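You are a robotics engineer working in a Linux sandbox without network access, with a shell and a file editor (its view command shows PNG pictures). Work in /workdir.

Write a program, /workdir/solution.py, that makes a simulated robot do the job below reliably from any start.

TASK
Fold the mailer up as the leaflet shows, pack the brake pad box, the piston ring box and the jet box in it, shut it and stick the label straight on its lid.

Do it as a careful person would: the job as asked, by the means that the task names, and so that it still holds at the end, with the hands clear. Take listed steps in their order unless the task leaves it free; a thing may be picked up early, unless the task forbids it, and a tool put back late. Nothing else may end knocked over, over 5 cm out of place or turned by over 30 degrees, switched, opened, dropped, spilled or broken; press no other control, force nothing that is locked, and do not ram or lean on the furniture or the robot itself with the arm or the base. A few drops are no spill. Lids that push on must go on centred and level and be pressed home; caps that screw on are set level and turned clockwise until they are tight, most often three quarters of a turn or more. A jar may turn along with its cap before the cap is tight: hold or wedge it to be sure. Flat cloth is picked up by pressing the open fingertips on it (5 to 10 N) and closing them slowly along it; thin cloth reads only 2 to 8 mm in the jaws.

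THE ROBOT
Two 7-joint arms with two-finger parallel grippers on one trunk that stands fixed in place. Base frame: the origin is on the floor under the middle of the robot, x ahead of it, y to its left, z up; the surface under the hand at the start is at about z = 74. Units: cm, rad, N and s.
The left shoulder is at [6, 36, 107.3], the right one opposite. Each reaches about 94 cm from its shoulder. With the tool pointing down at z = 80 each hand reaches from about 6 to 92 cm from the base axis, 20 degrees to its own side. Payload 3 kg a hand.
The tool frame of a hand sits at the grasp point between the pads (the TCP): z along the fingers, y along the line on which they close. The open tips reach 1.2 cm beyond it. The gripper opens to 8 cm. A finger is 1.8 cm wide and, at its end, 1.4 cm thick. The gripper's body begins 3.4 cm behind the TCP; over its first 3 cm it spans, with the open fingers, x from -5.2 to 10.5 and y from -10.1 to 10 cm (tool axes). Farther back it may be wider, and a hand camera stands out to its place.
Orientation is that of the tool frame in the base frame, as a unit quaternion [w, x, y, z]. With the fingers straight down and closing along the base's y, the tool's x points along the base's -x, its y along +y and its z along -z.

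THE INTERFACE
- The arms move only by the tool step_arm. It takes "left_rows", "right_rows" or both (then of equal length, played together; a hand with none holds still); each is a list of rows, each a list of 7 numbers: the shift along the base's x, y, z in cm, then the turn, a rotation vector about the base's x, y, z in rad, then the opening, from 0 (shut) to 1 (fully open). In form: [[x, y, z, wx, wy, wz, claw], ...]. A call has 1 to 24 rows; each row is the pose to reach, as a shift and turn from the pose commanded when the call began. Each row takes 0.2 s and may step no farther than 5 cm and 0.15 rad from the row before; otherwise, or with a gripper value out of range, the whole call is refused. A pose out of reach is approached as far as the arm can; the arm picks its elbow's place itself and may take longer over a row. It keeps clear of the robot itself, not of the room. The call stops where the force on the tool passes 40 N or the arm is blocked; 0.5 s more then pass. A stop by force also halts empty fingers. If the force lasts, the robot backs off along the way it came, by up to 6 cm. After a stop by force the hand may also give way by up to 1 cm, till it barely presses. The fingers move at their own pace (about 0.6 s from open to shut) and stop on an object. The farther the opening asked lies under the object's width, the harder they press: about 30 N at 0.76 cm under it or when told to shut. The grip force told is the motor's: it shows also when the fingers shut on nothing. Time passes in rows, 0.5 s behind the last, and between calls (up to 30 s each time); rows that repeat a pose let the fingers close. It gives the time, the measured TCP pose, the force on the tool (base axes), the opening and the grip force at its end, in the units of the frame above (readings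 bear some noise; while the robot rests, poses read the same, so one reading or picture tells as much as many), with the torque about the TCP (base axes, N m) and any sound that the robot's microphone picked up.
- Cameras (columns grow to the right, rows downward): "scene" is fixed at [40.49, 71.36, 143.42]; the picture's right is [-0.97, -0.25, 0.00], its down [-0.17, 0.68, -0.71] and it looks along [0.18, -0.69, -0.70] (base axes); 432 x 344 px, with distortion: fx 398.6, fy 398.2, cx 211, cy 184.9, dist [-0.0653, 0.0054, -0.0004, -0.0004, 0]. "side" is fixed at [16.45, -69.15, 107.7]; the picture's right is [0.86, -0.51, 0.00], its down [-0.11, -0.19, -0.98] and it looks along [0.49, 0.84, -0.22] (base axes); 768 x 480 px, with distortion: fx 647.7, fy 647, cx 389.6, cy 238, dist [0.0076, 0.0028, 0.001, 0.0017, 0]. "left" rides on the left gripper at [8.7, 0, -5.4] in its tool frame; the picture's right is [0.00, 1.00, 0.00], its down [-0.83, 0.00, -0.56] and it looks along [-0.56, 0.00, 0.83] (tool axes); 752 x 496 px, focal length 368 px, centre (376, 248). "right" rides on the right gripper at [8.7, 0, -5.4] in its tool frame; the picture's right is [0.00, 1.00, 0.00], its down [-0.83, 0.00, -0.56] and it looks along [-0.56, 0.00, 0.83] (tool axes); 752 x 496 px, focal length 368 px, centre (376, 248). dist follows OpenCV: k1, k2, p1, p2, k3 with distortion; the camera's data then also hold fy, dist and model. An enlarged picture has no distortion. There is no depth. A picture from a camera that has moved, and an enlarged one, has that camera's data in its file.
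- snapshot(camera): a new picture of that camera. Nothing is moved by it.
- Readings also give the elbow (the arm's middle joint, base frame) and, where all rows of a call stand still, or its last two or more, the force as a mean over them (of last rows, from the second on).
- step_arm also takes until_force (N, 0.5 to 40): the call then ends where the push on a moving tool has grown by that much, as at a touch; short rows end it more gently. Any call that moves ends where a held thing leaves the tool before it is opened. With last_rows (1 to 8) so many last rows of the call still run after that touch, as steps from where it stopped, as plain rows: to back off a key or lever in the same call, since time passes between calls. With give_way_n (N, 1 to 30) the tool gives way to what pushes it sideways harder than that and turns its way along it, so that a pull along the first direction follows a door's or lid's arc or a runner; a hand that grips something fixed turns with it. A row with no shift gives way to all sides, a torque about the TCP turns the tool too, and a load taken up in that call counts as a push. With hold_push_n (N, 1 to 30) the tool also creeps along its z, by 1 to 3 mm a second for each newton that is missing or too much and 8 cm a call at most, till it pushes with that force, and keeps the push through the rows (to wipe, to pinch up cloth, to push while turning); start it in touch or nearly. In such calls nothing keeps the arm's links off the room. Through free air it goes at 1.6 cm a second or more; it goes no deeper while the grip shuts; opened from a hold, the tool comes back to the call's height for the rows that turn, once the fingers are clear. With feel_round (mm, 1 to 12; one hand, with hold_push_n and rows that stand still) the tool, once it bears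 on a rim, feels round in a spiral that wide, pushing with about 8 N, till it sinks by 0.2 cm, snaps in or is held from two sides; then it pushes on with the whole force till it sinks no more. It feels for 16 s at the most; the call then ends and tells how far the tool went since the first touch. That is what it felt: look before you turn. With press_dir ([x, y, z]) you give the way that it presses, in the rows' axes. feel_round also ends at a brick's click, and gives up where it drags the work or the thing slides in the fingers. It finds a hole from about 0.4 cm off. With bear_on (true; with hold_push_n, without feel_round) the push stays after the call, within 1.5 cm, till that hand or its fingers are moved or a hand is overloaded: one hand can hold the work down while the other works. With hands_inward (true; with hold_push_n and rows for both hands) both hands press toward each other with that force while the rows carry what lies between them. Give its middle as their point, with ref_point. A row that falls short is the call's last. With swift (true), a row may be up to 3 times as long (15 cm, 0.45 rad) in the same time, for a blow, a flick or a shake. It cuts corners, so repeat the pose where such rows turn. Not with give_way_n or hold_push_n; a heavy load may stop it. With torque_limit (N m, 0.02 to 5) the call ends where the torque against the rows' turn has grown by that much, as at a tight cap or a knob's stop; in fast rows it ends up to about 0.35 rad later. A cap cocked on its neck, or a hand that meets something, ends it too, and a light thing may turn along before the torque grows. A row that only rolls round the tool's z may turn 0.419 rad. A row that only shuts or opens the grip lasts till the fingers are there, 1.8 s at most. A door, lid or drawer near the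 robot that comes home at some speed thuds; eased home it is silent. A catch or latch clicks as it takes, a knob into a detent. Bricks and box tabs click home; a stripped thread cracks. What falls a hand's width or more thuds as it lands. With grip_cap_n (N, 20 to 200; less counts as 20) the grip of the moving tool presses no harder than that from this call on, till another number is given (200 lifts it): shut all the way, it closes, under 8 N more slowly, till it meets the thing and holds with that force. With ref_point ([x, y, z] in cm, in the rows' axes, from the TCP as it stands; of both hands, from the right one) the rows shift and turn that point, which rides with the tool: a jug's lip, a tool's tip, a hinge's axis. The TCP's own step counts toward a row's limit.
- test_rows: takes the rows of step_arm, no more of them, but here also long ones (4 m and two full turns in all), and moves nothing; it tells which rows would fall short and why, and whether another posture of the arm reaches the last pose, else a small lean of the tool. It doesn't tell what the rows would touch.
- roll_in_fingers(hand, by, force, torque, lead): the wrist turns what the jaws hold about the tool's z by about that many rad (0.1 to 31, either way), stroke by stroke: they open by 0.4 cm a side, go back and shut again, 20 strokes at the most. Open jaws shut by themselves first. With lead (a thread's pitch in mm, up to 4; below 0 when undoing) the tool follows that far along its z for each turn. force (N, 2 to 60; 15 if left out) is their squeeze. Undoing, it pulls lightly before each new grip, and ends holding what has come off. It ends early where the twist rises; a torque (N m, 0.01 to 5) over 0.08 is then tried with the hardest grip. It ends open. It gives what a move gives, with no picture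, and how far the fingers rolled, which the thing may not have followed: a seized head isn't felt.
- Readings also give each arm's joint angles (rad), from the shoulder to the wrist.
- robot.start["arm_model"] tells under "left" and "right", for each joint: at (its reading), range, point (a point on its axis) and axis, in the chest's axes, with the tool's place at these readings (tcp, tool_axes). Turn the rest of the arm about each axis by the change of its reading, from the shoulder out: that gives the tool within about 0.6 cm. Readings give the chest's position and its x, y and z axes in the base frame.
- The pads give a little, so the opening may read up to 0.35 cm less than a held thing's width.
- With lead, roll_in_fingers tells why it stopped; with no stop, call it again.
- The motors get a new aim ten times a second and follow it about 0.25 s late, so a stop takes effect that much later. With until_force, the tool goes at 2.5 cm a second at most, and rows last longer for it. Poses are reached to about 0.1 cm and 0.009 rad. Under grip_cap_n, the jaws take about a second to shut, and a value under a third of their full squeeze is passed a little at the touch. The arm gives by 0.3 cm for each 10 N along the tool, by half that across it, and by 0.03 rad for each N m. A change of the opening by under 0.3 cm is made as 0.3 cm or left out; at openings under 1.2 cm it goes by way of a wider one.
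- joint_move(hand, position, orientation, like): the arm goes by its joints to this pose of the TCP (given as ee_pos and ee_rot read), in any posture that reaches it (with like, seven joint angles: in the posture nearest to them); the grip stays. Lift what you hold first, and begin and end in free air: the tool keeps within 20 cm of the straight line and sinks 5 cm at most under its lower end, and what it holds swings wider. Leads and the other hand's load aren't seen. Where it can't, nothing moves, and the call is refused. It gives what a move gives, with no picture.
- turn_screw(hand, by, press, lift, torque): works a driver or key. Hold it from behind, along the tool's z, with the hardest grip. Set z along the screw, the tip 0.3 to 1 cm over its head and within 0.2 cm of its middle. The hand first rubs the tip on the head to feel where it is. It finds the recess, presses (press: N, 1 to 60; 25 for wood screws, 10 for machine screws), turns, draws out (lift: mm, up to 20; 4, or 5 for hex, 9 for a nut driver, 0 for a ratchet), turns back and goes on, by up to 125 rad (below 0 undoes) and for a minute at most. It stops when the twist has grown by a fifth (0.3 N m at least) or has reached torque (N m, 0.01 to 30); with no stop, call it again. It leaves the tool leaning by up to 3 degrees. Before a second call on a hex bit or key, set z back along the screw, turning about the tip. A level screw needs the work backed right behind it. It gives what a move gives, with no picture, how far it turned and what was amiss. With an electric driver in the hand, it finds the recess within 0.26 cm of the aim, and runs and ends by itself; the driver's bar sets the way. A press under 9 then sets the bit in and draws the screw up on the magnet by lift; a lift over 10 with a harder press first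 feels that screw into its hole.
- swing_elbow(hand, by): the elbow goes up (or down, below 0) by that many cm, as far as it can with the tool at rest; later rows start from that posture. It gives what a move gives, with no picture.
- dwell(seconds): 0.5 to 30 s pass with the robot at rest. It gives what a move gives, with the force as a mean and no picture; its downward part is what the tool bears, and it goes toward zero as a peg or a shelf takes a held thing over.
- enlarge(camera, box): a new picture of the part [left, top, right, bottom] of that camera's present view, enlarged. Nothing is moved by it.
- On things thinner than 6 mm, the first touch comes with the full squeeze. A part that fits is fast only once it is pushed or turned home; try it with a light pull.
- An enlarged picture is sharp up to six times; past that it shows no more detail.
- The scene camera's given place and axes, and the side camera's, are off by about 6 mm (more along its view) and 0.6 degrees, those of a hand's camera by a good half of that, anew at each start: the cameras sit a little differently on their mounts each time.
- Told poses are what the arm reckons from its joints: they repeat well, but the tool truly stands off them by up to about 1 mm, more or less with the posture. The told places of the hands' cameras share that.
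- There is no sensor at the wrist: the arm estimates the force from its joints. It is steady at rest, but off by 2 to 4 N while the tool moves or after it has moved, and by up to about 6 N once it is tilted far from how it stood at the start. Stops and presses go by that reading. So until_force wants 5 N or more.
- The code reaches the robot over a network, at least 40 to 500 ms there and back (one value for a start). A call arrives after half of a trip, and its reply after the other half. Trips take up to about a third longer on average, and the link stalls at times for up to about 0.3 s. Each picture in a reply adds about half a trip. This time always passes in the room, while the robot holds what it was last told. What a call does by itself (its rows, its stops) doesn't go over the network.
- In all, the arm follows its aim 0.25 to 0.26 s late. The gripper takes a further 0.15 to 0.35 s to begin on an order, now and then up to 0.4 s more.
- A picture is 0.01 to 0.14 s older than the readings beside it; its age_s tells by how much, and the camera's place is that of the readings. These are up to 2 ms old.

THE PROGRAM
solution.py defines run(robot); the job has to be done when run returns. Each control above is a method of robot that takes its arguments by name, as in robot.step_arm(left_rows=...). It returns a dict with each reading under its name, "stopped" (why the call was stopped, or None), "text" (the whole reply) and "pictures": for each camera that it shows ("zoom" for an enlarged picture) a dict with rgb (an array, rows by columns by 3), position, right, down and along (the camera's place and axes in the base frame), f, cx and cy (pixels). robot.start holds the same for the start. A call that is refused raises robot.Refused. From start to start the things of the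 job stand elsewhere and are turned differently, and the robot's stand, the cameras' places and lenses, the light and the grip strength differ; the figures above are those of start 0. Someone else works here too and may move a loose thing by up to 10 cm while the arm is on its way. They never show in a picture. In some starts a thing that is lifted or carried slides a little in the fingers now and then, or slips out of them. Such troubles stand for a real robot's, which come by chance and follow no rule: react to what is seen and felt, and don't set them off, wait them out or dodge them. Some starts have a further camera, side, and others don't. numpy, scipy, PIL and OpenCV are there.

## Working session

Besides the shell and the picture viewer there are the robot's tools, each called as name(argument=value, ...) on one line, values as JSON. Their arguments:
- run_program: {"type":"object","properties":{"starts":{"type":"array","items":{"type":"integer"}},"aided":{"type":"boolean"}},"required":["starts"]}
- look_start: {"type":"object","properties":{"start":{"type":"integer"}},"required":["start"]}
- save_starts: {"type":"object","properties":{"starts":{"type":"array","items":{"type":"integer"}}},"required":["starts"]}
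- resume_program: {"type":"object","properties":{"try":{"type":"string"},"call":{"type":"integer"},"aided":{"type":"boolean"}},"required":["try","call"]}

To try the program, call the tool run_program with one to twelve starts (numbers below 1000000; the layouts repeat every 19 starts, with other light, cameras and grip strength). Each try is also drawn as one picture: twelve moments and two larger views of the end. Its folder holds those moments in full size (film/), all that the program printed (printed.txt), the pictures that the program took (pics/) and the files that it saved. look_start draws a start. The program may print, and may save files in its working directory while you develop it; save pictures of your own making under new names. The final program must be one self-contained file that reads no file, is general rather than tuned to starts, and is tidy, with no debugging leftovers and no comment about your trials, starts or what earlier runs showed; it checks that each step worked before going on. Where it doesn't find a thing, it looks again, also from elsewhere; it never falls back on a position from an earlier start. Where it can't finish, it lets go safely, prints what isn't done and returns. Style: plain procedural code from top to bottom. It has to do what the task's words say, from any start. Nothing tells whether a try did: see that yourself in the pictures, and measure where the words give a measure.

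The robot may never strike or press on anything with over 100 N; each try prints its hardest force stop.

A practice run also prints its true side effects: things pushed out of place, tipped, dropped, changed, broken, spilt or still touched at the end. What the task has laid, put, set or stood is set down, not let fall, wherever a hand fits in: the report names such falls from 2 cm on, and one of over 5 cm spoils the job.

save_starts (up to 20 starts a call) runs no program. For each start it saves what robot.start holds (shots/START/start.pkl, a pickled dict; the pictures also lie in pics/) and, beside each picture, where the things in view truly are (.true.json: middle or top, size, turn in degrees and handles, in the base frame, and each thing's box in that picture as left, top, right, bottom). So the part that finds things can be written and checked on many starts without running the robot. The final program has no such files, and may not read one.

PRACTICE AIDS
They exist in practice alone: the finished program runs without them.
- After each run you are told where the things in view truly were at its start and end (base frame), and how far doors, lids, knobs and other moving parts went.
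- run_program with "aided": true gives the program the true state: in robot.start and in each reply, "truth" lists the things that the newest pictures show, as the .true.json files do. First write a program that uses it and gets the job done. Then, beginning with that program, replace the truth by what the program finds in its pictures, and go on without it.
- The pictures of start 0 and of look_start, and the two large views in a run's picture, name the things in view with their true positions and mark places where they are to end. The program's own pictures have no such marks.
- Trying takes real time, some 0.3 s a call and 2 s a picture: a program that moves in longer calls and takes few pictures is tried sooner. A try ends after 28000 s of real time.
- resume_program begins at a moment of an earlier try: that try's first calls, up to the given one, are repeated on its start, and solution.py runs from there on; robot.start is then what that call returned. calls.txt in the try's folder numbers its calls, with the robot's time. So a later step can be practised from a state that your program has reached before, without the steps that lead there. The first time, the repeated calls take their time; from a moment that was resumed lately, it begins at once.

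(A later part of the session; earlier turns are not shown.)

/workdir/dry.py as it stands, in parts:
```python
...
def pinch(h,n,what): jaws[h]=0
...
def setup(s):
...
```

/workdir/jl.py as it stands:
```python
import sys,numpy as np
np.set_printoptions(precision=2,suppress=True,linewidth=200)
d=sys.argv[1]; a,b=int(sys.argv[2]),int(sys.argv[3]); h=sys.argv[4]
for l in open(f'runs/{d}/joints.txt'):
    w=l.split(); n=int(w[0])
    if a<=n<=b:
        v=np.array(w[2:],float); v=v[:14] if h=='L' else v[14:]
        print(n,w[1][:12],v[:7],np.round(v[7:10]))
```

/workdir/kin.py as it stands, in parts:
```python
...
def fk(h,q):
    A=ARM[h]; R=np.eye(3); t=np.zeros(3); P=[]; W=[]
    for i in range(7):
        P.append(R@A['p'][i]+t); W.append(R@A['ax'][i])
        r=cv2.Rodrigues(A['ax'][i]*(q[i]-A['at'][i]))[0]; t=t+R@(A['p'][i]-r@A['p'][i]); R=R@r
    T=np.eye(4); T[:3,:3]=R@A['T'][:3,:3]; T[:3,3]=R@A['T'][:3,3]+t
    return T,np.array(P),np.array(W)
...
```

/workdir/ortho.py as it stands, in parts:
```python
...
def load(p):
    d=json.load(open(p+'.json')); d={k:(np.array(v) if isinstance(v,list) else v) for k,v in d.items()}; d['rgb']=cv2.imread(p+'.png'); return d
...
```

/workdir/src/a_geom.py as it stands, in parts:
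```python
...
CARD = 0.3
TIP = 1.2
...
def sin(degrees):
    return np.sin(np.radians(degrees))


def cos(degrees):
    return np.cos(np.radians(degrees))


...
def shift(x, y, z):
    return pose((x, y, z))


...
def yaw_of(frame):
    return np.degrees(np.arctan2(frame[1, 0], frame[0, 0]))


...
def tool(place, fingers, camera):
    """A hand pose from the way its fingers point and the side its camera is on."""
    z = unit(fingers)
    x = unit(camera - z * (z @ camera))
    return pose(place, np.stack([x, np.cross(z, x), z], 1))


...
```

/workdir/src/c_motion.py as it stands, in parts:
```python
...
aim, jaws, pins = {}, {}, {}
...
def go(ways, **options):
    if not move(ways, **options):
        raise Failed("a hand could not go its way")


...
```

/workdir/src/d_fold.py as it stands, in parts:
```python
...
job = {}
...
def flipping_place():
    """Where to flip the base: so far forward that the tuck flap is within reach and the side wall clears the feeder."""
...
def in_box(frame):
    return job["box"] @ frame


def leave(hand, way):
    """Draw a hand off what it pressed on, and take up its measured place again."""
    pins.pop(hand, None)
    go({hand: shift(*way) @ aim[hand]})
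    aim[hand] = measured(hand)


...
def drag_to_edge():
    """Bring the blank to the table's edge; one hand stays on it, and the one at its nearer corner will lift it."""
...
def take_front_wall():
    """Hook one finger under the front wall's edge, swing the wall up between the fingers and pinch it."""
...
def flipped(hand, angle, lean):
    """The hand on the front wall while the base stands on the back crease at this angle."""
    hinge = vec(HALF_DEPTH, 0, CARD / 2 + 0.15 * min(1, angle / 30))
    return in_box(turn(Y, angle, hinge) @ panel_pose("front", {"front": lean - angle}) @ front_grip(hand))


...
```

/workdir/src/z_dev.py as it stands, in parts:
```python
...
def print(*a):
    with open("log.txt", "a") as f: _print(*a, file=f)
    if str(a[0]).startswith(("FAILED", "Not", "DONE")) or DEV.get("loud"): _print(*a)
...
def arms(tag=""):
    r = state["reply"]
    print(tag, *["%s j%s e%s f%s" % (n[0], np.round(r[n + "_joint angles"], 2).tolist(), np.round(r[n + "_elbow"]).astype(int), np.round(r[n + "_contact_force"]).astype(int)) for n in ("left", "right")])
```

```bash
cd /workdir; cat dry.py; sed -n 44,52p runs/067_start12/calls.txt | cut -c1-260; sed -n 268,275p runs/067_start8/calls.txt | cut -c1-200; grep -n "#" runs/067_start9/log.txt runs/067_start16/log.txt | grep -v click | cut -c1-220; python3 jl.py 067_start16 425 458 R
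```

```text
# dry run of the whole program on kinematics only: python3 dry.py layouts [from..to] [margin]
import sys,glob,pickle
from kin import *
exec(''.join(open(f).read() for f in sorted(glob.glob('src/[a-w]_*.py'))))
np.set_printoptions(precision=1,suppress=True,linewidth=170)
LAY=pickle.load(open('lay.pkl','rb')); Q={}; REC={}; W={}
ALL=eval(open('build.py').read().split('ALL=')[1].split('\n')[0])
def note(*a,**k): pass
def tab(*a,**k): pass
def raise_elbow(h): pass
def wait(s): pass
def measured(h): return aim[h]
def opening(h): return jaws[h]
def force(h): return vec(0,0,0)
def pinch(h,n,what): jaws[h]=0
def look(h): return None
def holds(n): return True
def rec(k,v,line):
    r=REC.setdefault(W['stage'],{})
    if k not in r or v<r[k][0]: r[k]=(v,line)
def move(ways,step=4.0,spin=0.13,slack=1.2,carrying=False,**o):
    rows=plan_rows(ways,max(step,3),0.13); f=sys._getframe(1)
    while f.f_code.co_name in ('go','leave','set_jaws','press_down'): f=f.f_back
    line=f.f_code.co_name[:12]+':%d'%f.f_lineno
    for i in range(len(next(iter(rows.values())))):
        for h in rows:
            G,w=rows[h][i]
            if np.abs(G-aim[h]).max()>1e-6:
                Q[h],e=ik(h,Q[h],G,its=2); lo,hi=ARM[h]['rng'].T; m=np.minimum(Q[h]-lo,hi-Q[h]); n='LR'[h<0]
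                rec(n+'err',-e,line); rec(n+'j%d'%(m.argmin()+1),m.min(),line); rec(n+'plat',platform_gap(h,Q[h]),line); rec(n+'table',table_gap(h,Q[h],job['edge'][0,3]),line)
            aim[h],jaws[h]=G,w
        rec('arms',arm_gap(Q),line)
    state['sounds']+='click'
    if o.get('until_force')==18: aim[h]=shift(0,0,0)@aim[h]
    return not (o.get('until_force',99)<6)
def fit_flat(v,frame,*a): return frame,1.0
def refind_blank(h): return 0
def find_mailer(v,frame,r): return frame,1.0
def find_label(v,level,win,*a,**k): return (W['label'] if level>81.3 and not W.get('taken') else label_place()),1.0
def leaflet_points(v): return W['leaf']
def find_block(v,name,size,level,wanted=None):
    if level>74.2: return (job['box'],0) if name in W['packed'] else None
    return W['B'][name],0.0
_place=place_carton
def place_carton(name,*a): _place(name,*a); W['packed'].add(name)
_take=take_label
def take_label(*a): r=_take(*a); W['taken']=True; return r
def setup(s):
    d=LAY[s]; e=min((25.6,30.7,35.6,40.6),key=lambda k:abs(k-d['edge'])); T=d['T']; job.clear(); REC.clear(); W.clear(); state['sounds']=''
    job.update(box=d['M'].copy(),edge=shift(e,d['M'][1,3],74))
    W.update(label=upright(*T['label']['centre'],T['label']['yaw']+90),packed=set(),B={n:upright(*T[n]['centre'][:2],74,T[n]['yaw']+(90 if 'brake' in n else 0)) for n in CARTONS},
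        leaf=np.array([(e+50.3+.25*z,y,74+z) for y in np.arange(-15,25.,2)+d['M'][1,3] for z in range(1,30,2)]))
    S=pickle.load(open(f'shots/{s}/start.pkl','rb'))
    for h in (1,-1):
        Q[h]=np.array(S[NAME[h]+'_joint angles']); aim[h]=fk(h,Q[h])[0]; jaws[h]=8
    W['stage']='survey'; go({hand: tool((44, 24 * hand, TABLE + 30), -Z, hand * Y) for hand in (LEFT, RIGHT)})
LIM=dict(err=-0.15,plat=1.6,table=1.0,arms=3.0)
def report(s):
    out=[]
    for st,r in REC.items():
        bad=['%s=%.2f@%s'%(k,v,l) for k,(v,l) in r.items() if v<LIM.get(k[1:] if k!='arms' else k,0.02)]
        if bad: out.append('   '+st+': '+' '.join(bad))
    print(s,'edge %.0f y %.0f'%(job['edge'][0,3],job['box'][1,3]),'first',job.get('first'),'aside',job.get('aside')); print('\n'.join(out)) if out else 0
if __name__=='__main__':
    last=sys.argv[2] if len(sys.argv)>2 else None
    for s in eval(sys.argv[1]):
        setup(s)
        for st in ALL[1:]:
            W['stage']=st
            try: eval(st if '(' in st else st+'()')
            except Failed as e: print('   FAILED',st,e); break
            if st==last: break
        report(s); sys.stdout.flush()
44 58.5 s step_arm
45 61.8 s step_arm
46 64.7 s step_arm
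47 66.0 s step_arm
48 67.4 s step_arm
49 69.4 s step_arm
50 69.7 s enlarge
51 70.2 s enlarge
268 594.2 s step_arm
269 595.6 s step_arm
270 597.5 s step_arm
271 598.9 s step_arm
272 600.8 s step_arm
273 603.8 s step_arm
274 604.6 s step_arm
275 604.8 s snapshot
runs/067_start9/log.txt:8:  #53  right hand out of reach, approached as far as the arm can: row 16 (row 16: the arm would meet the other arm; short by 0.5 cm and 0.0 rad)
runs/067_start9/log.txt:20:  #122 stopped in row 4 (right hand): the held thing left the tool; the comma 
runs/067_start9/log.txt:21:  #132 stopped in row 1 (left hand): the force on the tool passed its limit a stops so far: 1, the hardest at 40 N 
runs/067_start9/log.txt:35:  #211 stopped in row 15 (right hand): the held thing left the tool; the comm stops so far: 1, the hardest at 40 N 
runs/067_start9/log.txt:44:  #240  left hand out of reach, approached as far as the arm can: row 19 (row 19: joint 4 at its end (1 is at the shoulder); short by 0.8 cm and 0.0 rad) stops so far: 1, the hardest at 40 N
runs/067_start16/log.txt:17:  #99 stopped in row 4 (left hand): the held thing left the tool; the comman 
runs/067_start16/log.txt:22:  #138 stopped in row 1 (left hand): the force on the tool passed its limit a stops so far: 1, the hardest at 40 N 
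runs/067_start16/log.txt:47:  #256 stopped in row 3 (left hand): the held thing left the tool; the comman stops so far: 1, the hardest at 40 N 
runs/067_start16/log.txt:82:  #457  right hand out of reach, approached as far as the arm can: row 7 (row 7: the arm would meet the other arm; short by 0.3 cm and 0.052 rad) stops so far: 1, the hardest at 40 N
425 go [-1.11 -1.11  1.23  2.62  1.05  1.34 -2.16] [ 44. -29.  98.]
426 go [-1.11 -1.11  1.23  2.61  1.05  1.34 -2.16] [ 44. -29.  98.]
428 go [-1.11 -1.11  1.23  2.61  1.05  1.34 -2.16] [ 44. -29.  98.]
429 go [-1.36 -1.3   0.95  2.27  0.94  1.84 -0.65] [ 46. -28. 114.]
431 go [-1.65 -1.18  1.34  2.33  1.13  1.47 -1.19] [ 52. -39.  99.]
434 go [-1.72 -1.03  1.76  2.48  1.75  0.97 -3.07] [ 55. -38.  85.]
435 go [-1.79 -1.07  1.86  2.42  1.81  0.95 -3.08] [ 56. -38.  82.]
436 go [-1.77 -1.04  1.79  2.4   1.73  0.97 -3.02] [ 57. -37.  85.]
438 go [-1.73 -1.02  1.8   2.5   1.79  0.96 -3.11] [ 54. -39.  84.]
440 go [-1.69 -1.01  1.7   2.48  1.69  0.99 -3.04] [ 55. -38.  87.]
441 go [-1.58 -0.99  1.49  2.47  1.49  1.06 -2.92] [ 56. -38.  95.]
443 go [-0.67 -1.29  1.91  2.52  1.6   0.21 -1.49] [43. -4. 91.]
444 go [-0.74 -1.36  2.07  2.44  1.8   0.04 -1.55] [43. -4. 88.]
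446 go [-0.8  -1.36  2.18  2.36  1.96 -0.05 -1.65] [42. -4. 83.]
447 go [-0.8  -1.36  2.19  2.36  1.96 -0.05 -1.65] [42. -4. 83.]
448 go [-0.8  -1.36  2.19  2.36  1.96 -0.05 -1.65] [42. -4. 83.]
449 press_down [-0.8  -1.36  2.19  2.36  1.96 -0.05 -1.65] [42. -4. 83.]
450 press_down [-0.8  -1.36  2.19  2.36  1.96 -0.05 -1.65] [42. -4. 83.]
452 go [-0.8  -1.36  2.16  2.37  1.95 -0.03 -1.66] [43. -4. 84.]
453 go [-0.79 -1.29  2.19  2.39  1.91 -0.1  -1.63] [41. -4. 84.]
454 go [-0.81 -1.18  2.26  2.42  1.87 -0.22 -1.61] [38. -4. 84.]
455 go [-0.81 -1.18  2.26  2.42  1.87 -0.22 -1.61] [38. -4. 84.]
456 go [-0.81 -1.17  2.26  2.42  1.87 -0.22 -1.61] [38. -4. 84.]
457 go [-1.43 -0.33  2.49  2.2   2.38 -0.55 -2.92] [40. -4. 95.]
```

View /workdir/runs/067_start12/m0.jpg

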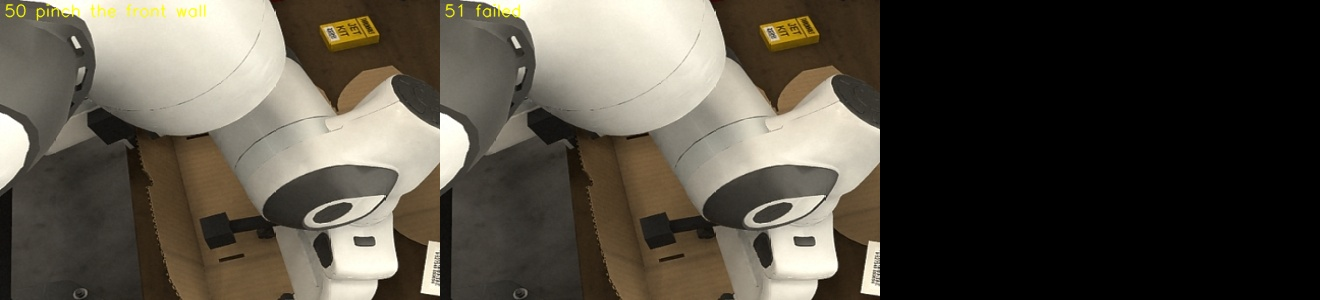

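```bash
cd /workdir; grep -h -B1 "^after" runs/06[17]_start*/log.txt | cut -c1-250 | head -20; python3 - <<'E'
from kin import *
np.set_printoptions(precision=2,suppress=True,linewidth=200)
for d in ('067_start16','067_start10'):
    rows=[l.split() for l in open(f'runs/{d}/joints.txt')]
    last={}
    for w in rows:
        v=np.array(w[2:],float)
        for h,q in ((1,v[:7]),(-1,v[14:21])):
            T,P,_=fk(h,q); inward=h*P[3][1]<24
            if last.get(h)!=inward: print(d,w[0],w[1],'LR'[h<0],'in' if inward else 'out',q,np.round(P[3]),np.round(T[:3,3]))
            last[h]=inward
E
sed -n 17,24p runs/067_start9/log.txt | cut -c1-200; sed -n 128,134p runs/067_start9/joints.txt | cut -c1-30
```

```text
before l j[-0.85, -0.42, 1.06, 2.85, 0.66, 0.62, -1.96] e[  5  24 138] f[-1  0  0] r j[0.3, 0.5, 0.32, 2.44, -0.59, 0.27, -0.4] e[ 26 -27 131] f[-2 -4 22]
after clock: 235.5 l j[-0.54, -0.3, 0.7, 2.87, 0.37, 0.54, -1.76] e[  6  30 139] f[0 0 0] r j[0.3, 0.5, 0.32, 2.44, -0.59, 0.27, -0.4] e[ 26 -27 131] f[-2 -4 21]
--
before l j[-0.7, -0.77, 1.06, 3.03, 0.97, 0.82, -2.14] e[ -4  18 133] f[ 0  0 -1] r j[0.75, 0.43, 0.31, 2.41, -0.38, 0.35, -0.17] e[ 19 -20 133] f[ 0 -1 -1]
after clock: 294.0 l j[-0.7, -0.76, 1.06, 3.03, 0.96, 0.82, -2.14] e[ -4  18 133] f[ 0  0 -1] r j[0.75, 0.43, 0.31, 2.41, -0.38, 0.35, -0.17] e[ 19 -20 133] f[ 0 -1  0]
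--
before l j[0.51, 0.32, -0.02, 2.83, -0.43, -0.02, -0.64] e[ 22  27 135] f[-1  2 20] r j[-0.64, -1.09, 1.36, 2.9, 1.25, 1.16, -1.94] e[-11 -13 123] f[0 0 1]
after clock: 155.4 l j[0.51, 0.32, -0.02, 2.83, -0.43, -0.02, -0.64] e[ 22  27 135] f[-1  2 21] r j[-0.03, -0.44, 0.61, 3.0, 0.48, 0.56, -1.44] e[ -1 -31 139] f[0 1 0]
--
before l j[0.06, 0.37, 0.3, 2.73, -1.12, 0.12, -0.13] e[ 25  33 134] f[ 0  1 22] r j[-0.55, -0.84, 1.26, 2.92, 1.09, 0.92, -1.84] e[ -9 -18 130] f[ 1  0 -1]
after clock: 412.4 l j[0.06, 0.37, 0.3, 2.73, -1.12, 0.12, -0.13] e[ 25  33 134] f[ 0  2 22] r j[0.01, -0.43, 0.57, 3.0, 0.43, 0.55, -1.4] e[ -1 -32 139] f[1 0 0]
--
before l j[-0.91, -0.46, 1.11, 2.85, 0.73, 0.64, -2.03] e[  5  23 137] f[0 0 0] r j[0.33, 0.49, 0.31, 2.44, -0.57, 0.27, -0.41] e[ 26 -27 131] f[-2 -4 22]
after clock: 239.1 l j[-0.35, -0.27, 0.46, 2.89, 0.24, 0.51, -1.69] e[  6  32 140] f[ 0 -1  1] r j[0.33, 0.49, 0.31, 2.44, -0.57, 0.27, -0.41] e[ 26 -27 131] f[-2 -3 21]
--
before l j[-0.7, -0.76, 1.06, 3.03, 0.96, 0.82, -2.14] e[ -4  18 133] f[ 0  0 -1] r j[0.77, 0.43, 0.3, 2.41, -0.38, 0.35, -0.16] e[ 19 -20 133] f[-1 -1  0]
after clock: 305.7 l j[-0.7, -0.76, 1.06, 3.03, 0.96, 0.82, -2.14] e[ -4  18 133] f[ 0  0 -1] r j[0.77, 0.43, 0.3, 2.41, -0.38, 0.35, -0.16] e[ 19 -20 133] f[-1 -1  0]
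067_start16 2 go L out [ 0.17 -0.49  0.17  2.33  0.02  1.09  0.32] [ -2.  36. 139.] [ 48.  21. 118.]
067_start16 2 go R out [ 0.15 -0.49  0.18  2.33  0.03  1.1   0.31] [ -2. -36. 139.] [ 48. -21. 118.]
067_start16 27 go L in [ 0.56  0.43  0.15  2.55 -0.38  0.18  0.92] [ 23.  24. 133.] [37.  5. 76.]
067_start16 33 go L out [ 0.53  0.34  0.21  2.6  -0.33  0.22  0.9 ] [ 21.  25. 134.] [35.  5. 78.]
067_start16 43 go R in [-0.57 -0.8   2.12  2.81  2.29  0.36 -2.05] [-12. -16. 126.] [ 26. -13.  78.]
067_start16 55 go L in [ 0.4   0.99  0.27  1.17 -0.13  1.19  1.07] [ 34.  22. 118.] [66. -4. 83.]
067_start16 64 go L out [-0.04 -0.14  0.3   2.46  0.06  0.82  0.12] [  9.  34. 140.] [51. 24. 99.]
067_start16 78 change_pin R out [-0.03 -0.44  0.61  3.    0.48  0.56 -1.44] [ -1. -31. 139.] [ 34. -23.  90.]
067_start16 89 go L in [-0.86 -0.46  2.34  2.69  1.23  0.34  0.32] [ -2.  18. 133.] [19.  2. 77.]
067_start16 94 go L out [-0.31 -0.34  1.54  2.75  0.74  0.52  0.56] [ -1.  25. 137.] [24.  2. 86.]
067_start16 97 go L in [-0.87 -0.47  2.09  2.79  1.32  0.41  1.01] [ -0.  18. 134.] [26. 10. 79.]
067_start16 106 go L out [ 0.19  0.22  0.49  2.87 -0.91  0.13 -0.01] [ 19.  30. 137.] [25. 11. 79.]
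067_start16 126 travel R in [-0.21 -1.    1.34  2.99  1.25  1.04  0.9 ] [-17. -23. 126.] [ 26. -17.  88.]
067_start16 151 go R out [-0.96  0.48  1.02  2.71  1.34  0.56  0.29] [ 22. -47. 133.] [ 39. -21.  81.]
067_start16 164 go R in [-0.68 -0.87  1.08  2.93  1.17  1.08 -1.41] [ -6. -17. 131.] [ 35. -26.  92.]
067_start16 167 change_pin R out [ 0.01 -0.43  0.57  3.    0.43  0.55 -1.4 ] [ -1. -32. 139.] [ 34. -23.  90.]
067_start16 213 go R in [ 1.37  0.26 -0.57  2.74 -0.04  0.33  0.83] [ 13. -22. 136.] [ 33. -13.  79.]
067_start16 215 go R out [ 1.    0.21 -0.21  2.81  0.33  0.13  0.46] [ 15. -25. 137.] [ 33. -13.  79.]
067_start16 217 go R in [ 1.37  0.26 -0.57  2.74 -0.04  0.34  0.83] [ 13. -22. 136.] [ 33. -13.  79.]
067_start16 219 go R out [ 0.97  0.21 -0.18  2.81  0.35  0.12  0.44] [ 15. -25. 137.] [ 33. -13.  79.]
067_start16 257 go L in [ 0.96  0.28 -0.03  2.68  0.53  0.12  0.42] [ 16.  22. 135.] [33.  5. 79.]
067_start16 272 go L out [ 1.25 -0.04 -0.42  2.72 -0.02  0.46  0.87] [ 11.  31. 139.] [33.  6. 88.]
067_start16 276 go R in [-0.73 -1.26  0.9   3.    0.87  1.36 -2.2 ] [-11. -12. 122.] [ 31. -34.  98.]
067_start16 282 go L in [ 0.83  0.5  -0.44  2.2   0.42  0.52 -0.28] [ 23.  22. 131.] [57. 17. 81.]
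067_start16 290 pick_carton L out [ 0.95  0.04 -0.6   2.11  0.02  1.   -0.  ] [ 14.  32. 139.] [ 57.  17. 104.]
067_start16 293 go L in [ 1.24  0.28 -0.25  2.35 -0.03  0.65  1.03] [ 13.  21. 135.] [33. -4. 85.]
067_start16 300 go L out [ 1.2  -0.13 -0.18  2.29  0.14  1.08  0.95] [  9.  33. 140.] [ 29.  -6. 104.]
067_start16 305 go L in [ 0.83  0.61 -0.56  1.83  0.42  0.82 -0.54] [ 25.  21. 129.] [67. 15. 88.]
067_start16 315 pick_carton L out [ 0.91  0.39 -0.67  1.72  0.27  1.12 -0.43] [ 21.  25. 134.] [ 67.  15. 104.]
067_start16 318 go L in [ 1.33  0.35 -0.27  2.33  0.47  0.38  0.65] [ 13.  19. 134.] [ 34. -10.  84.]
067_start16 325 go L out [ 1.35 -0.14 -0.33  2.29  0.11  1.07  0.97] [  9.  33. 140.] [ 29.  -6. 104.]
067_start16 330 go L in [ 1.12  0.55 -0.68  1.98  0.48  0.78 -1.34] [ 20.  18. 131.] [60.  8. 88.]
067_start16 340 pick_carton L out [ 1.23  0.29 -0.82  1.87  0.24  1.08 -1.2 ] [ 17.  24. 136.] [ 60.   8. 104.]
067_start16 343 go L in [ 1.54  0.33 -0.41  2.39  0.56  0.36  0.64] [ 10.  19. 135.] [ 31. -10.  84.]
067_start16 350 go L out [ 1.59 -0.17 -0.56  2.31  0.07  1.06  1.  ] [ 10.  34. 140.] [ 29.  -5. 104.]
067_start16 402 go L in [ 0.42  0.75  0.21  1.22  0.19  1.69 -0.98] [ 30.  23. 125.] [56. -4. 97.]
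067_start16 412 go L out [ 0.65  0.29  0.15  2.23 -0.16  0.58 -0.65] [ 19.  25. 135.] [45. -4. 89.]
067_start16 413 go L in [ 0.98  0.31 -0.18  2.35 -0.92  0.31  0.1 ] [ 17.  22. 135.] [43. -4. 86.]
067_start16 417 go L out [ 0.61  0.32  0.23  2.29 -0.13  0.55 -0.64] [ 19.  24. 135.] [41. -4. 85.]
067_start16 418 go L in [ 0.62  0.36  0.22  2.3  -0.15  0.5  -0.61] [ 20.  24. 134.] [41. -4. 84.]
067_start16 422 go L out [ 0.6   0.26  0.25  2.3  -0.11  0.59 -0.65] [ 18.  25. 136.] [41. -4. 88.]
067_start10 2 go L out [ 0.2  -0.48  0.14  2.33  0.    1.1   0.33] [ -2.  36. 139.] [ 48.  21. 118.]
067_start10 2 go R out [ 0.25 -0.48  0.1   2.33 -0.02  1.1   0.35] [ -1. -37. 139.] [ 48. -21. 118.]
067_start10 43 go L in [ 1.75  0.5  -0.64  2.72  0.04 -0.25 -0.3 ] [  7.  15. 132.] [31.  0. 78.]
067_start10 50 go L out [ 0.49  0.35  0.31  2.6  -0.17  0.07 -0.51] [ 21.  25. 134.] [36.  1. 80.]
067_start10 78 go L in [-1.54 -0.27  2.78  2.82  0.95  0.13  0.3 ] [  8.  20. 136.] [24.  8. 77.]
067_start10 83 go L out [-1.19  0.21  1.97  2.84 -0.48  0.44  1.22] [ 14.  37. 139.] [29.  8. 86.]
067_start10 86 go L in [-1.78 -0.21  2.68  2.88  0.88  0.12  1.08] [ 12.  23. 137.] [31. 16. 79.]
067_start10 94 go L out [-1.04 -0.18  1.81  2.78  0.51  0.37  0.47] [  9.  25. 138.] [36. 13. 84.]
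067_start10 195 go R in [ 0.99  0.33 -0.17  2.57  0.56  0.21  0.26] [ 17. -22. 135.] [39. -6. 79.]
067_start10 210 go R out [ 1.21  0.05 -0.47  2.61  0.05  0.5   0.67] [ 13. -29. 139.] [38. -7. 88.]
067_start10 214 go R in [ 1.21  0.26 -0.27  2.67  0.29  0.23 -0.93] [ 14. -22. 136.] [32. -5. 79.]
067_start10 251 go L in [ 0.94  0.29 -0.25  2.6  -0.23  0.41  0.94] [ 18.  24. 135.] [38. 12. 79.]
067_start10 253 go L out [ 0.68  0.27 -0.03  2.69  0.04  0.18  0.65] [ 19.  26. 136.] [38. 12. 79.]
067_start10 260 go R out [ 1.06  0.17 -0.26  2.84  0.28  0.14 -1.08] [ 14. -25. 137.] [ 32. -13.  79.]
067_start10 331 place_carton L in [ 0.65  0.51  0.26  2.33 -0.17  0.18  1.06] [ 22.  21. 131.] [36. -8. 78.]
067_start10 335 go L out [ 0.57  0.27  0.4   2.41 -0.05  0.35  1.02] [ 18.  25. 136.] [34. -8. 86.]
067_start10 346 go R in [ 1.08  0.33 -0.31  2.56  0.32  0.29 -1.09] [ 17. -22. 135.] [40. -7. 79.]
067_start10 348 go R out [ 0.86 -0.43 -0.66  2.69 -0.36  0.83 -1.07] [  5. -45. 139.] [ 44. -27.  98.]
067_start10 353 go R in [ 1.09  0.32 -0.41  1.94  0.15  0.91 -0.97] [ 17. -22. 135.] [53.  4. 97.]
067_start10 373 go R out [ 1.08  0.22 -0.41  1.86  0.09  1.08 -0.93] [ 16. -25. 136.] [ 53.   3. 105.]
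067_start10 382 go R in [ 0.74  0.69 -0.73  2.2   1.81  1.79  0.45] [ 28. -23. 128.] [ 56. -15.  88.]
067_start10 390 go L in [ 0.41  0.72  0.2   1.26  0.19  1.68 -1.  ] [ 30.  24. 126.] [57. -2. 97.]
067_start10 391 go L out [ 0.44  0.62  0.19  1.53  0.23  1.51 -1.02] [ 28.  24. 128.] [52. -2. 94.]
067_start10 392 go L in [ 0.44  0.62  0.19  1.54  0.23  1.49 -1.03] [ 28.  24. 128.] [52. -2. 93.]
067_start10 396 go R out [ 0.76  0.61 -0.75  2.33  1.77  1.78  0.38] [ 27. -24. 130.] [ 52. -15.  88.]
067_start10 400 go L out [ 0.51  0.41  0.18  1.92  0.15  1.07 -0.97] [ 23.  25. 133.] [49. -2. 91.]
067_start10 401 go L in [ 0.92  0.27 -0.14  2.38 -0.74  0.31 -0.09] [ 17.  24. 136.] [43. -2. 86.]
067_start10 407 go L out [ 0.62  0.29  0.19  2.33 -0.12  0.52 -0.66] [ 19.  25. 135.] [41. -2. 86.]
067_start10 409 push_lid_down L in [ 0.64  0.37  0.17  2.33 -0.15  0.45 -0.63] [ 20.  24. 134.] [41. -2. 82.]
067_start10 412 go L out [ 0.61  0.23  0.22  2.34 -0.08  0.58 -0.68] [ 17.  26. 136.] [41. -2. 88.]
067_start10 436 go R in [ 0.98  0.33 -0.04  2.48 -1.94  0.88  1.21] [ 16. -21. 135.] [43. -2. 84.]
067_start10 437 go L in [ 0.69  0.48  0.02  2.01  0.11  0.76 -2.36] [ 23.  22. 132.] [49. -3. 84.]
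067_start10 446 go L out [ 0.55  0.17 -0.13  2.16  0.03  0.81 -1.99] [ 18.  30. 137.] [57. 13. 96.]
067_start10 447 go R out [ 0.78 -0.44 -0.57  2.71 -0.32  0.84 -1.07] [  4. -44. 139.] [ 43. -27.  98.]
067_start10 448 go L in [ 1.01  0.33 -0.28  2.11  0.13  0.72  0.6 ] [ 17.  22. 135.] [49. -3. 90.]
067_start10 491 go L out [ 1.06  0.18 -0.26  2.26  0.07  0.7   0.72] [ 14.  25. 137.] [43. -3. 92.]
before l j[-0.91, -0.46, 1.11, 2.85, 0.73, 0.64, -2.03] e[  5  23 137] f[0 0 0] r j[0.33, 0.49, 0.31, 2.44, -0.57, 0.27, -0.41] e[ 26 -27 131] f[-2 -4 22]
after clock: 239.1 l j[-0.35, -0.27, 0.46, 2.89, 0.24, 0.51, -1.69] e[  6  32 140] f[ 0 -1  1] r j[0.33, 0.49, 0.31, 2.44, -0.57, 0.27, -0.41] e[ 26 -27 131] f[-2 -3 21]
[117] side: B=61 F=86 Lfe=100 M=[0.  0.1 0.1 0.6 0. ]  | L[-2  2 22] 7.06 R[ 0 -1 -1] 7.98 share=1.0
  #122 stopped in row 4 (right hand): the held thing left the tool; the comma 
  #132 stopped in row 1 (left hand): the force on the tool passed its limit a stops so far: 1, the hardest at 40 N 
[135] pinch a front ear: Lfe=100 Rfe=172 M=[-0.1  0.2  0.1  0.6  0. ]  | L[-2  1 23] 7.03 R[-1 -1  0] 0.76
before l j[-0.7, -0.76, 1.06, 3.03, 0.96, 0.82, -2.14] e[ -4  18 133] f[ 0  0 -1] r j[0.77, 0.43, 0.3, 2.41, -0.38, 0.35, -0.16] e[ 19 -20 133] f[-1 -1  0]
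after clock: 305.7 l j[-0.7, -0.76, 1.06, 3.03, 0.96, 0.82, -2.14] e[ -4  18 133] f[ 0  0 -1] r j[0.77, 0.43, 0.3, 2.41, -0.38, 0.35, -0.16] e[ 19 -20 133] f[-1 -1  0]
171 press_down -1.979 -0.436 2
172 move -1.979 -0.436 2.44 2.
173 press_down -1.979 -0.436 2
174 go -0.728 -0.747 1.094 3.0
175 go -0.646 -1.159 0.73 2.95
178 go -1.379 -0.665 1.087 2.8
179 go -2.278 -0.548 2.066 2.6
```

```bash
cd /workdir; cat > t_flip.py <<'E'
import sys
exec(open('dry.py').read().split("if __name__")[0])
def travel(hand,target,width): go({hand:(target,width)})
def press_down(hand,target,push): go({hand:target})
def bear_down(h): pass
def run1(s):
    setup(s); job['label']=W['label']
    W['stage']='a'; drag_to_edge(); take_front_wall()
    hand=job['first']; pin=-hand
    W['stage']='b'
    leave(pin, (2, 0, 9))
    go({pin: (in_box(tool((6, 22 * pin, 22), -Z, -X)), 0)})
    go({hand: flipped(hand, 10, 90)})
    job["box"] = flipping_place(); go({hand: flipped(hand, 10, 90)})
    Q0={h:Q[h].copy() for h in Q}; A0=dict(aim); out=[]
    for back,side,y in OPT:
        Q.update({h:Q0[h].copy() for h in Q0}); aim.update(A0); W['stage']=str((back,side,y))
        spot=in_box(tool((28.3, y * pin, CARD + TIP + 0.3), (-sin(back), -pin*sin(side), -cos(back)), (-1, -0.6 * pin, 0)))
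        go({pin: [in_box(tool((22, 13 * pin, 17), -Z, -X)), shift(0, 0, 7) @ spot,spot]})
        go({hand: [flipped(hand, a, 90 + a / 14) for a in range(16, 137, 8)]})
        r=REC[W['stage']]; out.append('%.1f%s'%(r['arms'][0],'!' if min(r[k][0] for k in r if 'err' in k)<-.15 else ''))
    print(s,'LR'[hand<0],np.round(job['box'][:2,3]),round(yaw_of(job['box'])),out)
OPT=[(12,0,5.7),(12,12,5.7),(12,20,5.7),(18,20,5.7)]
for s in range(19): run1(s)
E
python3 t_flip.py
```

```text
Traceback (most recent call last):
  File "/workdir/t_flip.py", line 24, in <module>
    for s in range(19): run1(s)
                        ~~~~^^^
  File "/workdir/t_flip.py", line 8, in run1
    W['stage']='a'; drag_to_edge(); take_front_wall()
                    ~~~~~~~~~~~~^^
  File "<string>", line 772, in drag_to_edge
  File "<string>", line 760, in drag_blank
  File "<string>", line 524, in pushing
KeyError: -1
```

```bash
cd /workdir; python3 - <<'E'
s=open('dry.py').read()
s=s.replace("def pinch(h,n,what)","def travel(hand,target,width): go({hand:(target,width)})\ndef press_down(hand,target,push): go({hand:target}); pins[hand]=push\ndef bear_down(h): pass\ndef arms(*a): pass\ndef pinch(h,n,what)")
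open('dry.py','w').write(s)
s=open('t_flip.py').read()
s=s.replace("def travel(hand,target,width): go({hand:(target,width)})\ndef press_down(hand,target,push): go({hand:target})\ndef bear_down(h): pass\n","")
open('t_flip.py','w').write(s)
E
python3 t_flip.py
```

```text
0 L [39.  2.] 0 ['6.0', '8.2', '9.5', '9.9']
1 R [39. -8.] -19 ['5.9!', '8.2!', '9.5', '9.9!']
2 R [39.  1.] -9 ['5.9', '8.2', '9.5', '9.9']
3 L [39. -6.] 0 ['5.9', '8.2', '9.5', '9.9']
4 R [38.  4.] -2 ['6.0', '8.2', '9.5', '9.9']
5 R [39. -7.] -17 ['5.9!', '8.2', '9.5', '9.9!']
6 R [39.  2.] -12 ['5.5', '8.2', '9.5', '9.9']
7 R [39.  5.] -10 ['5.2', '8.0', '9.5', '9.9']
8 R [39. -1.] -10 ['6.0', '8.2', '9.5', '9.9']
9 R [36. 15.] -10 ['4.4', '6.9', '8.4', '9.1']
10 L [38. -2.] 0 ['6.0', '8.2', '9.5', '9.9']
11 R [36.  7.] -9 ['5.4', '7.9', '9.4', '9.9']
12 L [38. -4.] 0 ['6.0', '8.2', '9.5', '9.9']
13 R [39. -1.] -18 ['5.2', '8.2', '9.5', '9.9']
14 L [38. -4.] 0 ['6.0', '8.2', '9.5', '9.9']
15 R [39.  8.] -19 ['3.8', '6.7', '8.5', '9.0']
16 R [38. -7.] -9 ['6.0', '8.2', '9.5', '9.9']
17 L [37. -0.] 0 ['6.0', '8.2', '9.5', '9.9']
18 R [35. -2.] -10 ['6.0', '8.2', '9.5', '9.9']
```

```bash
cd /workdir; ls runs/067_start8/pics | tail -12; python3 - <<'E'
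import pickle,numpy as np,cv2,glob
LAY=pickle.load(open('lay.pkl','rb'))
for s in range(19):
    T=LAY[s]['T']; e=LAY[s]['edge']
    print(s,round(e),' '.join('%s(%.0f,%.0f,%.0f d%.0f)'%(n[0],*T[n]['centre'][:2],T[n]['yaw'],np.hypot(T[n]['centre'][0]-6,T[n]['centre'][1]-36)) for n in ('brake pad box','piston ring box','jet box')), np.round(T['mailer leaflet']['centre'][:2]) if 'mailer leaflet' in T else '')
ims=[cv2.imread(glob.glob(f'shots/{s}/pics/*scene.png')[0]) for s in (8,15,9,7,4,11)]
ims=[cv2.resize(i,(432,344)) for i in ims]
cv2.imwrite('v/sc.jpg',np.vstack([np.hstack(ims[:3]),np.hstack(ims[3:])]))
E
```

```text
336_left.json
336_left.png
340_zoom.json
340_zoom.png
345_left.json
345_left.png
348_left.json
348_left.png
349_zoom.json
349_zoom.png
351_zoom.json
351_zoom.png
0 36 b(59,34,-2 d53) p(67,33,-112 d61) j(70,22,-85 d65) 
1 34 b(66,18,38 d63) p(81,20,-135 d77) j(66,6,-105 d67) 
2 29 b(62,26,-91 d57) p(72,25,-158 d67) j(70,16,-112 d67) 
3 34 b(55,19,-107 d52) p(74,15,80 d71) j(64,17,9 d61) 
4 30 b(60,34,-105 d54) p(72,24,62 d67) j(59,24,-101 d55) 
5 36 b(68,14,109 d65) p(78,12,150 d76) j(52,19,-130 d49) 
6 31 b(62,23,179 d58) p(72,20,33 d68) j(76,30,-9 d70) 
7 41 b(71,26,83 d66) p(84,28,-4 d78) j(72,19,-95 d68) 
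8 35 b(71,18,-85 d67) p(79,5,106 d79) j(85,19,-116 d81) 
9 26 b(55,31,-80 d49) p(70,35,149 d65) j(70,25,162 d65) [82.  8.]
10 31 b(59,22,0 d55) p(76,19,-114 d72) j(67,15,-96 d65) 
11 26 b(53,37,31 d47) p(64,40,86 d58) j(67,30,60 d61) 
12 32 b(52,29,95 d47) p(70,26,37 d65) j(60,17,-85 d58) 
13 32 b(62,22,-104 d58) p(74,13,131 d72) j(66,14,-81 d64) 
14 36 b(65,22,-59 d60) p(79,12,110 d77) j(78,24,-19 d73) 
15 30 b(60,23,-96 d56) p(71,23,-87 d66) j(82,29,73 d77) 
16 26 b(57,17,71 d55) p(69,14,147 d66) j(60,8,-85 d61) 
17 24 b(53,29,-86 d47) p(68,19,-25 d64) j(53,22,-87 d49) 
18 27 b(53,22,-3 d49) p(66,22,-139 d62) j(60,13,-101 d58) 
```

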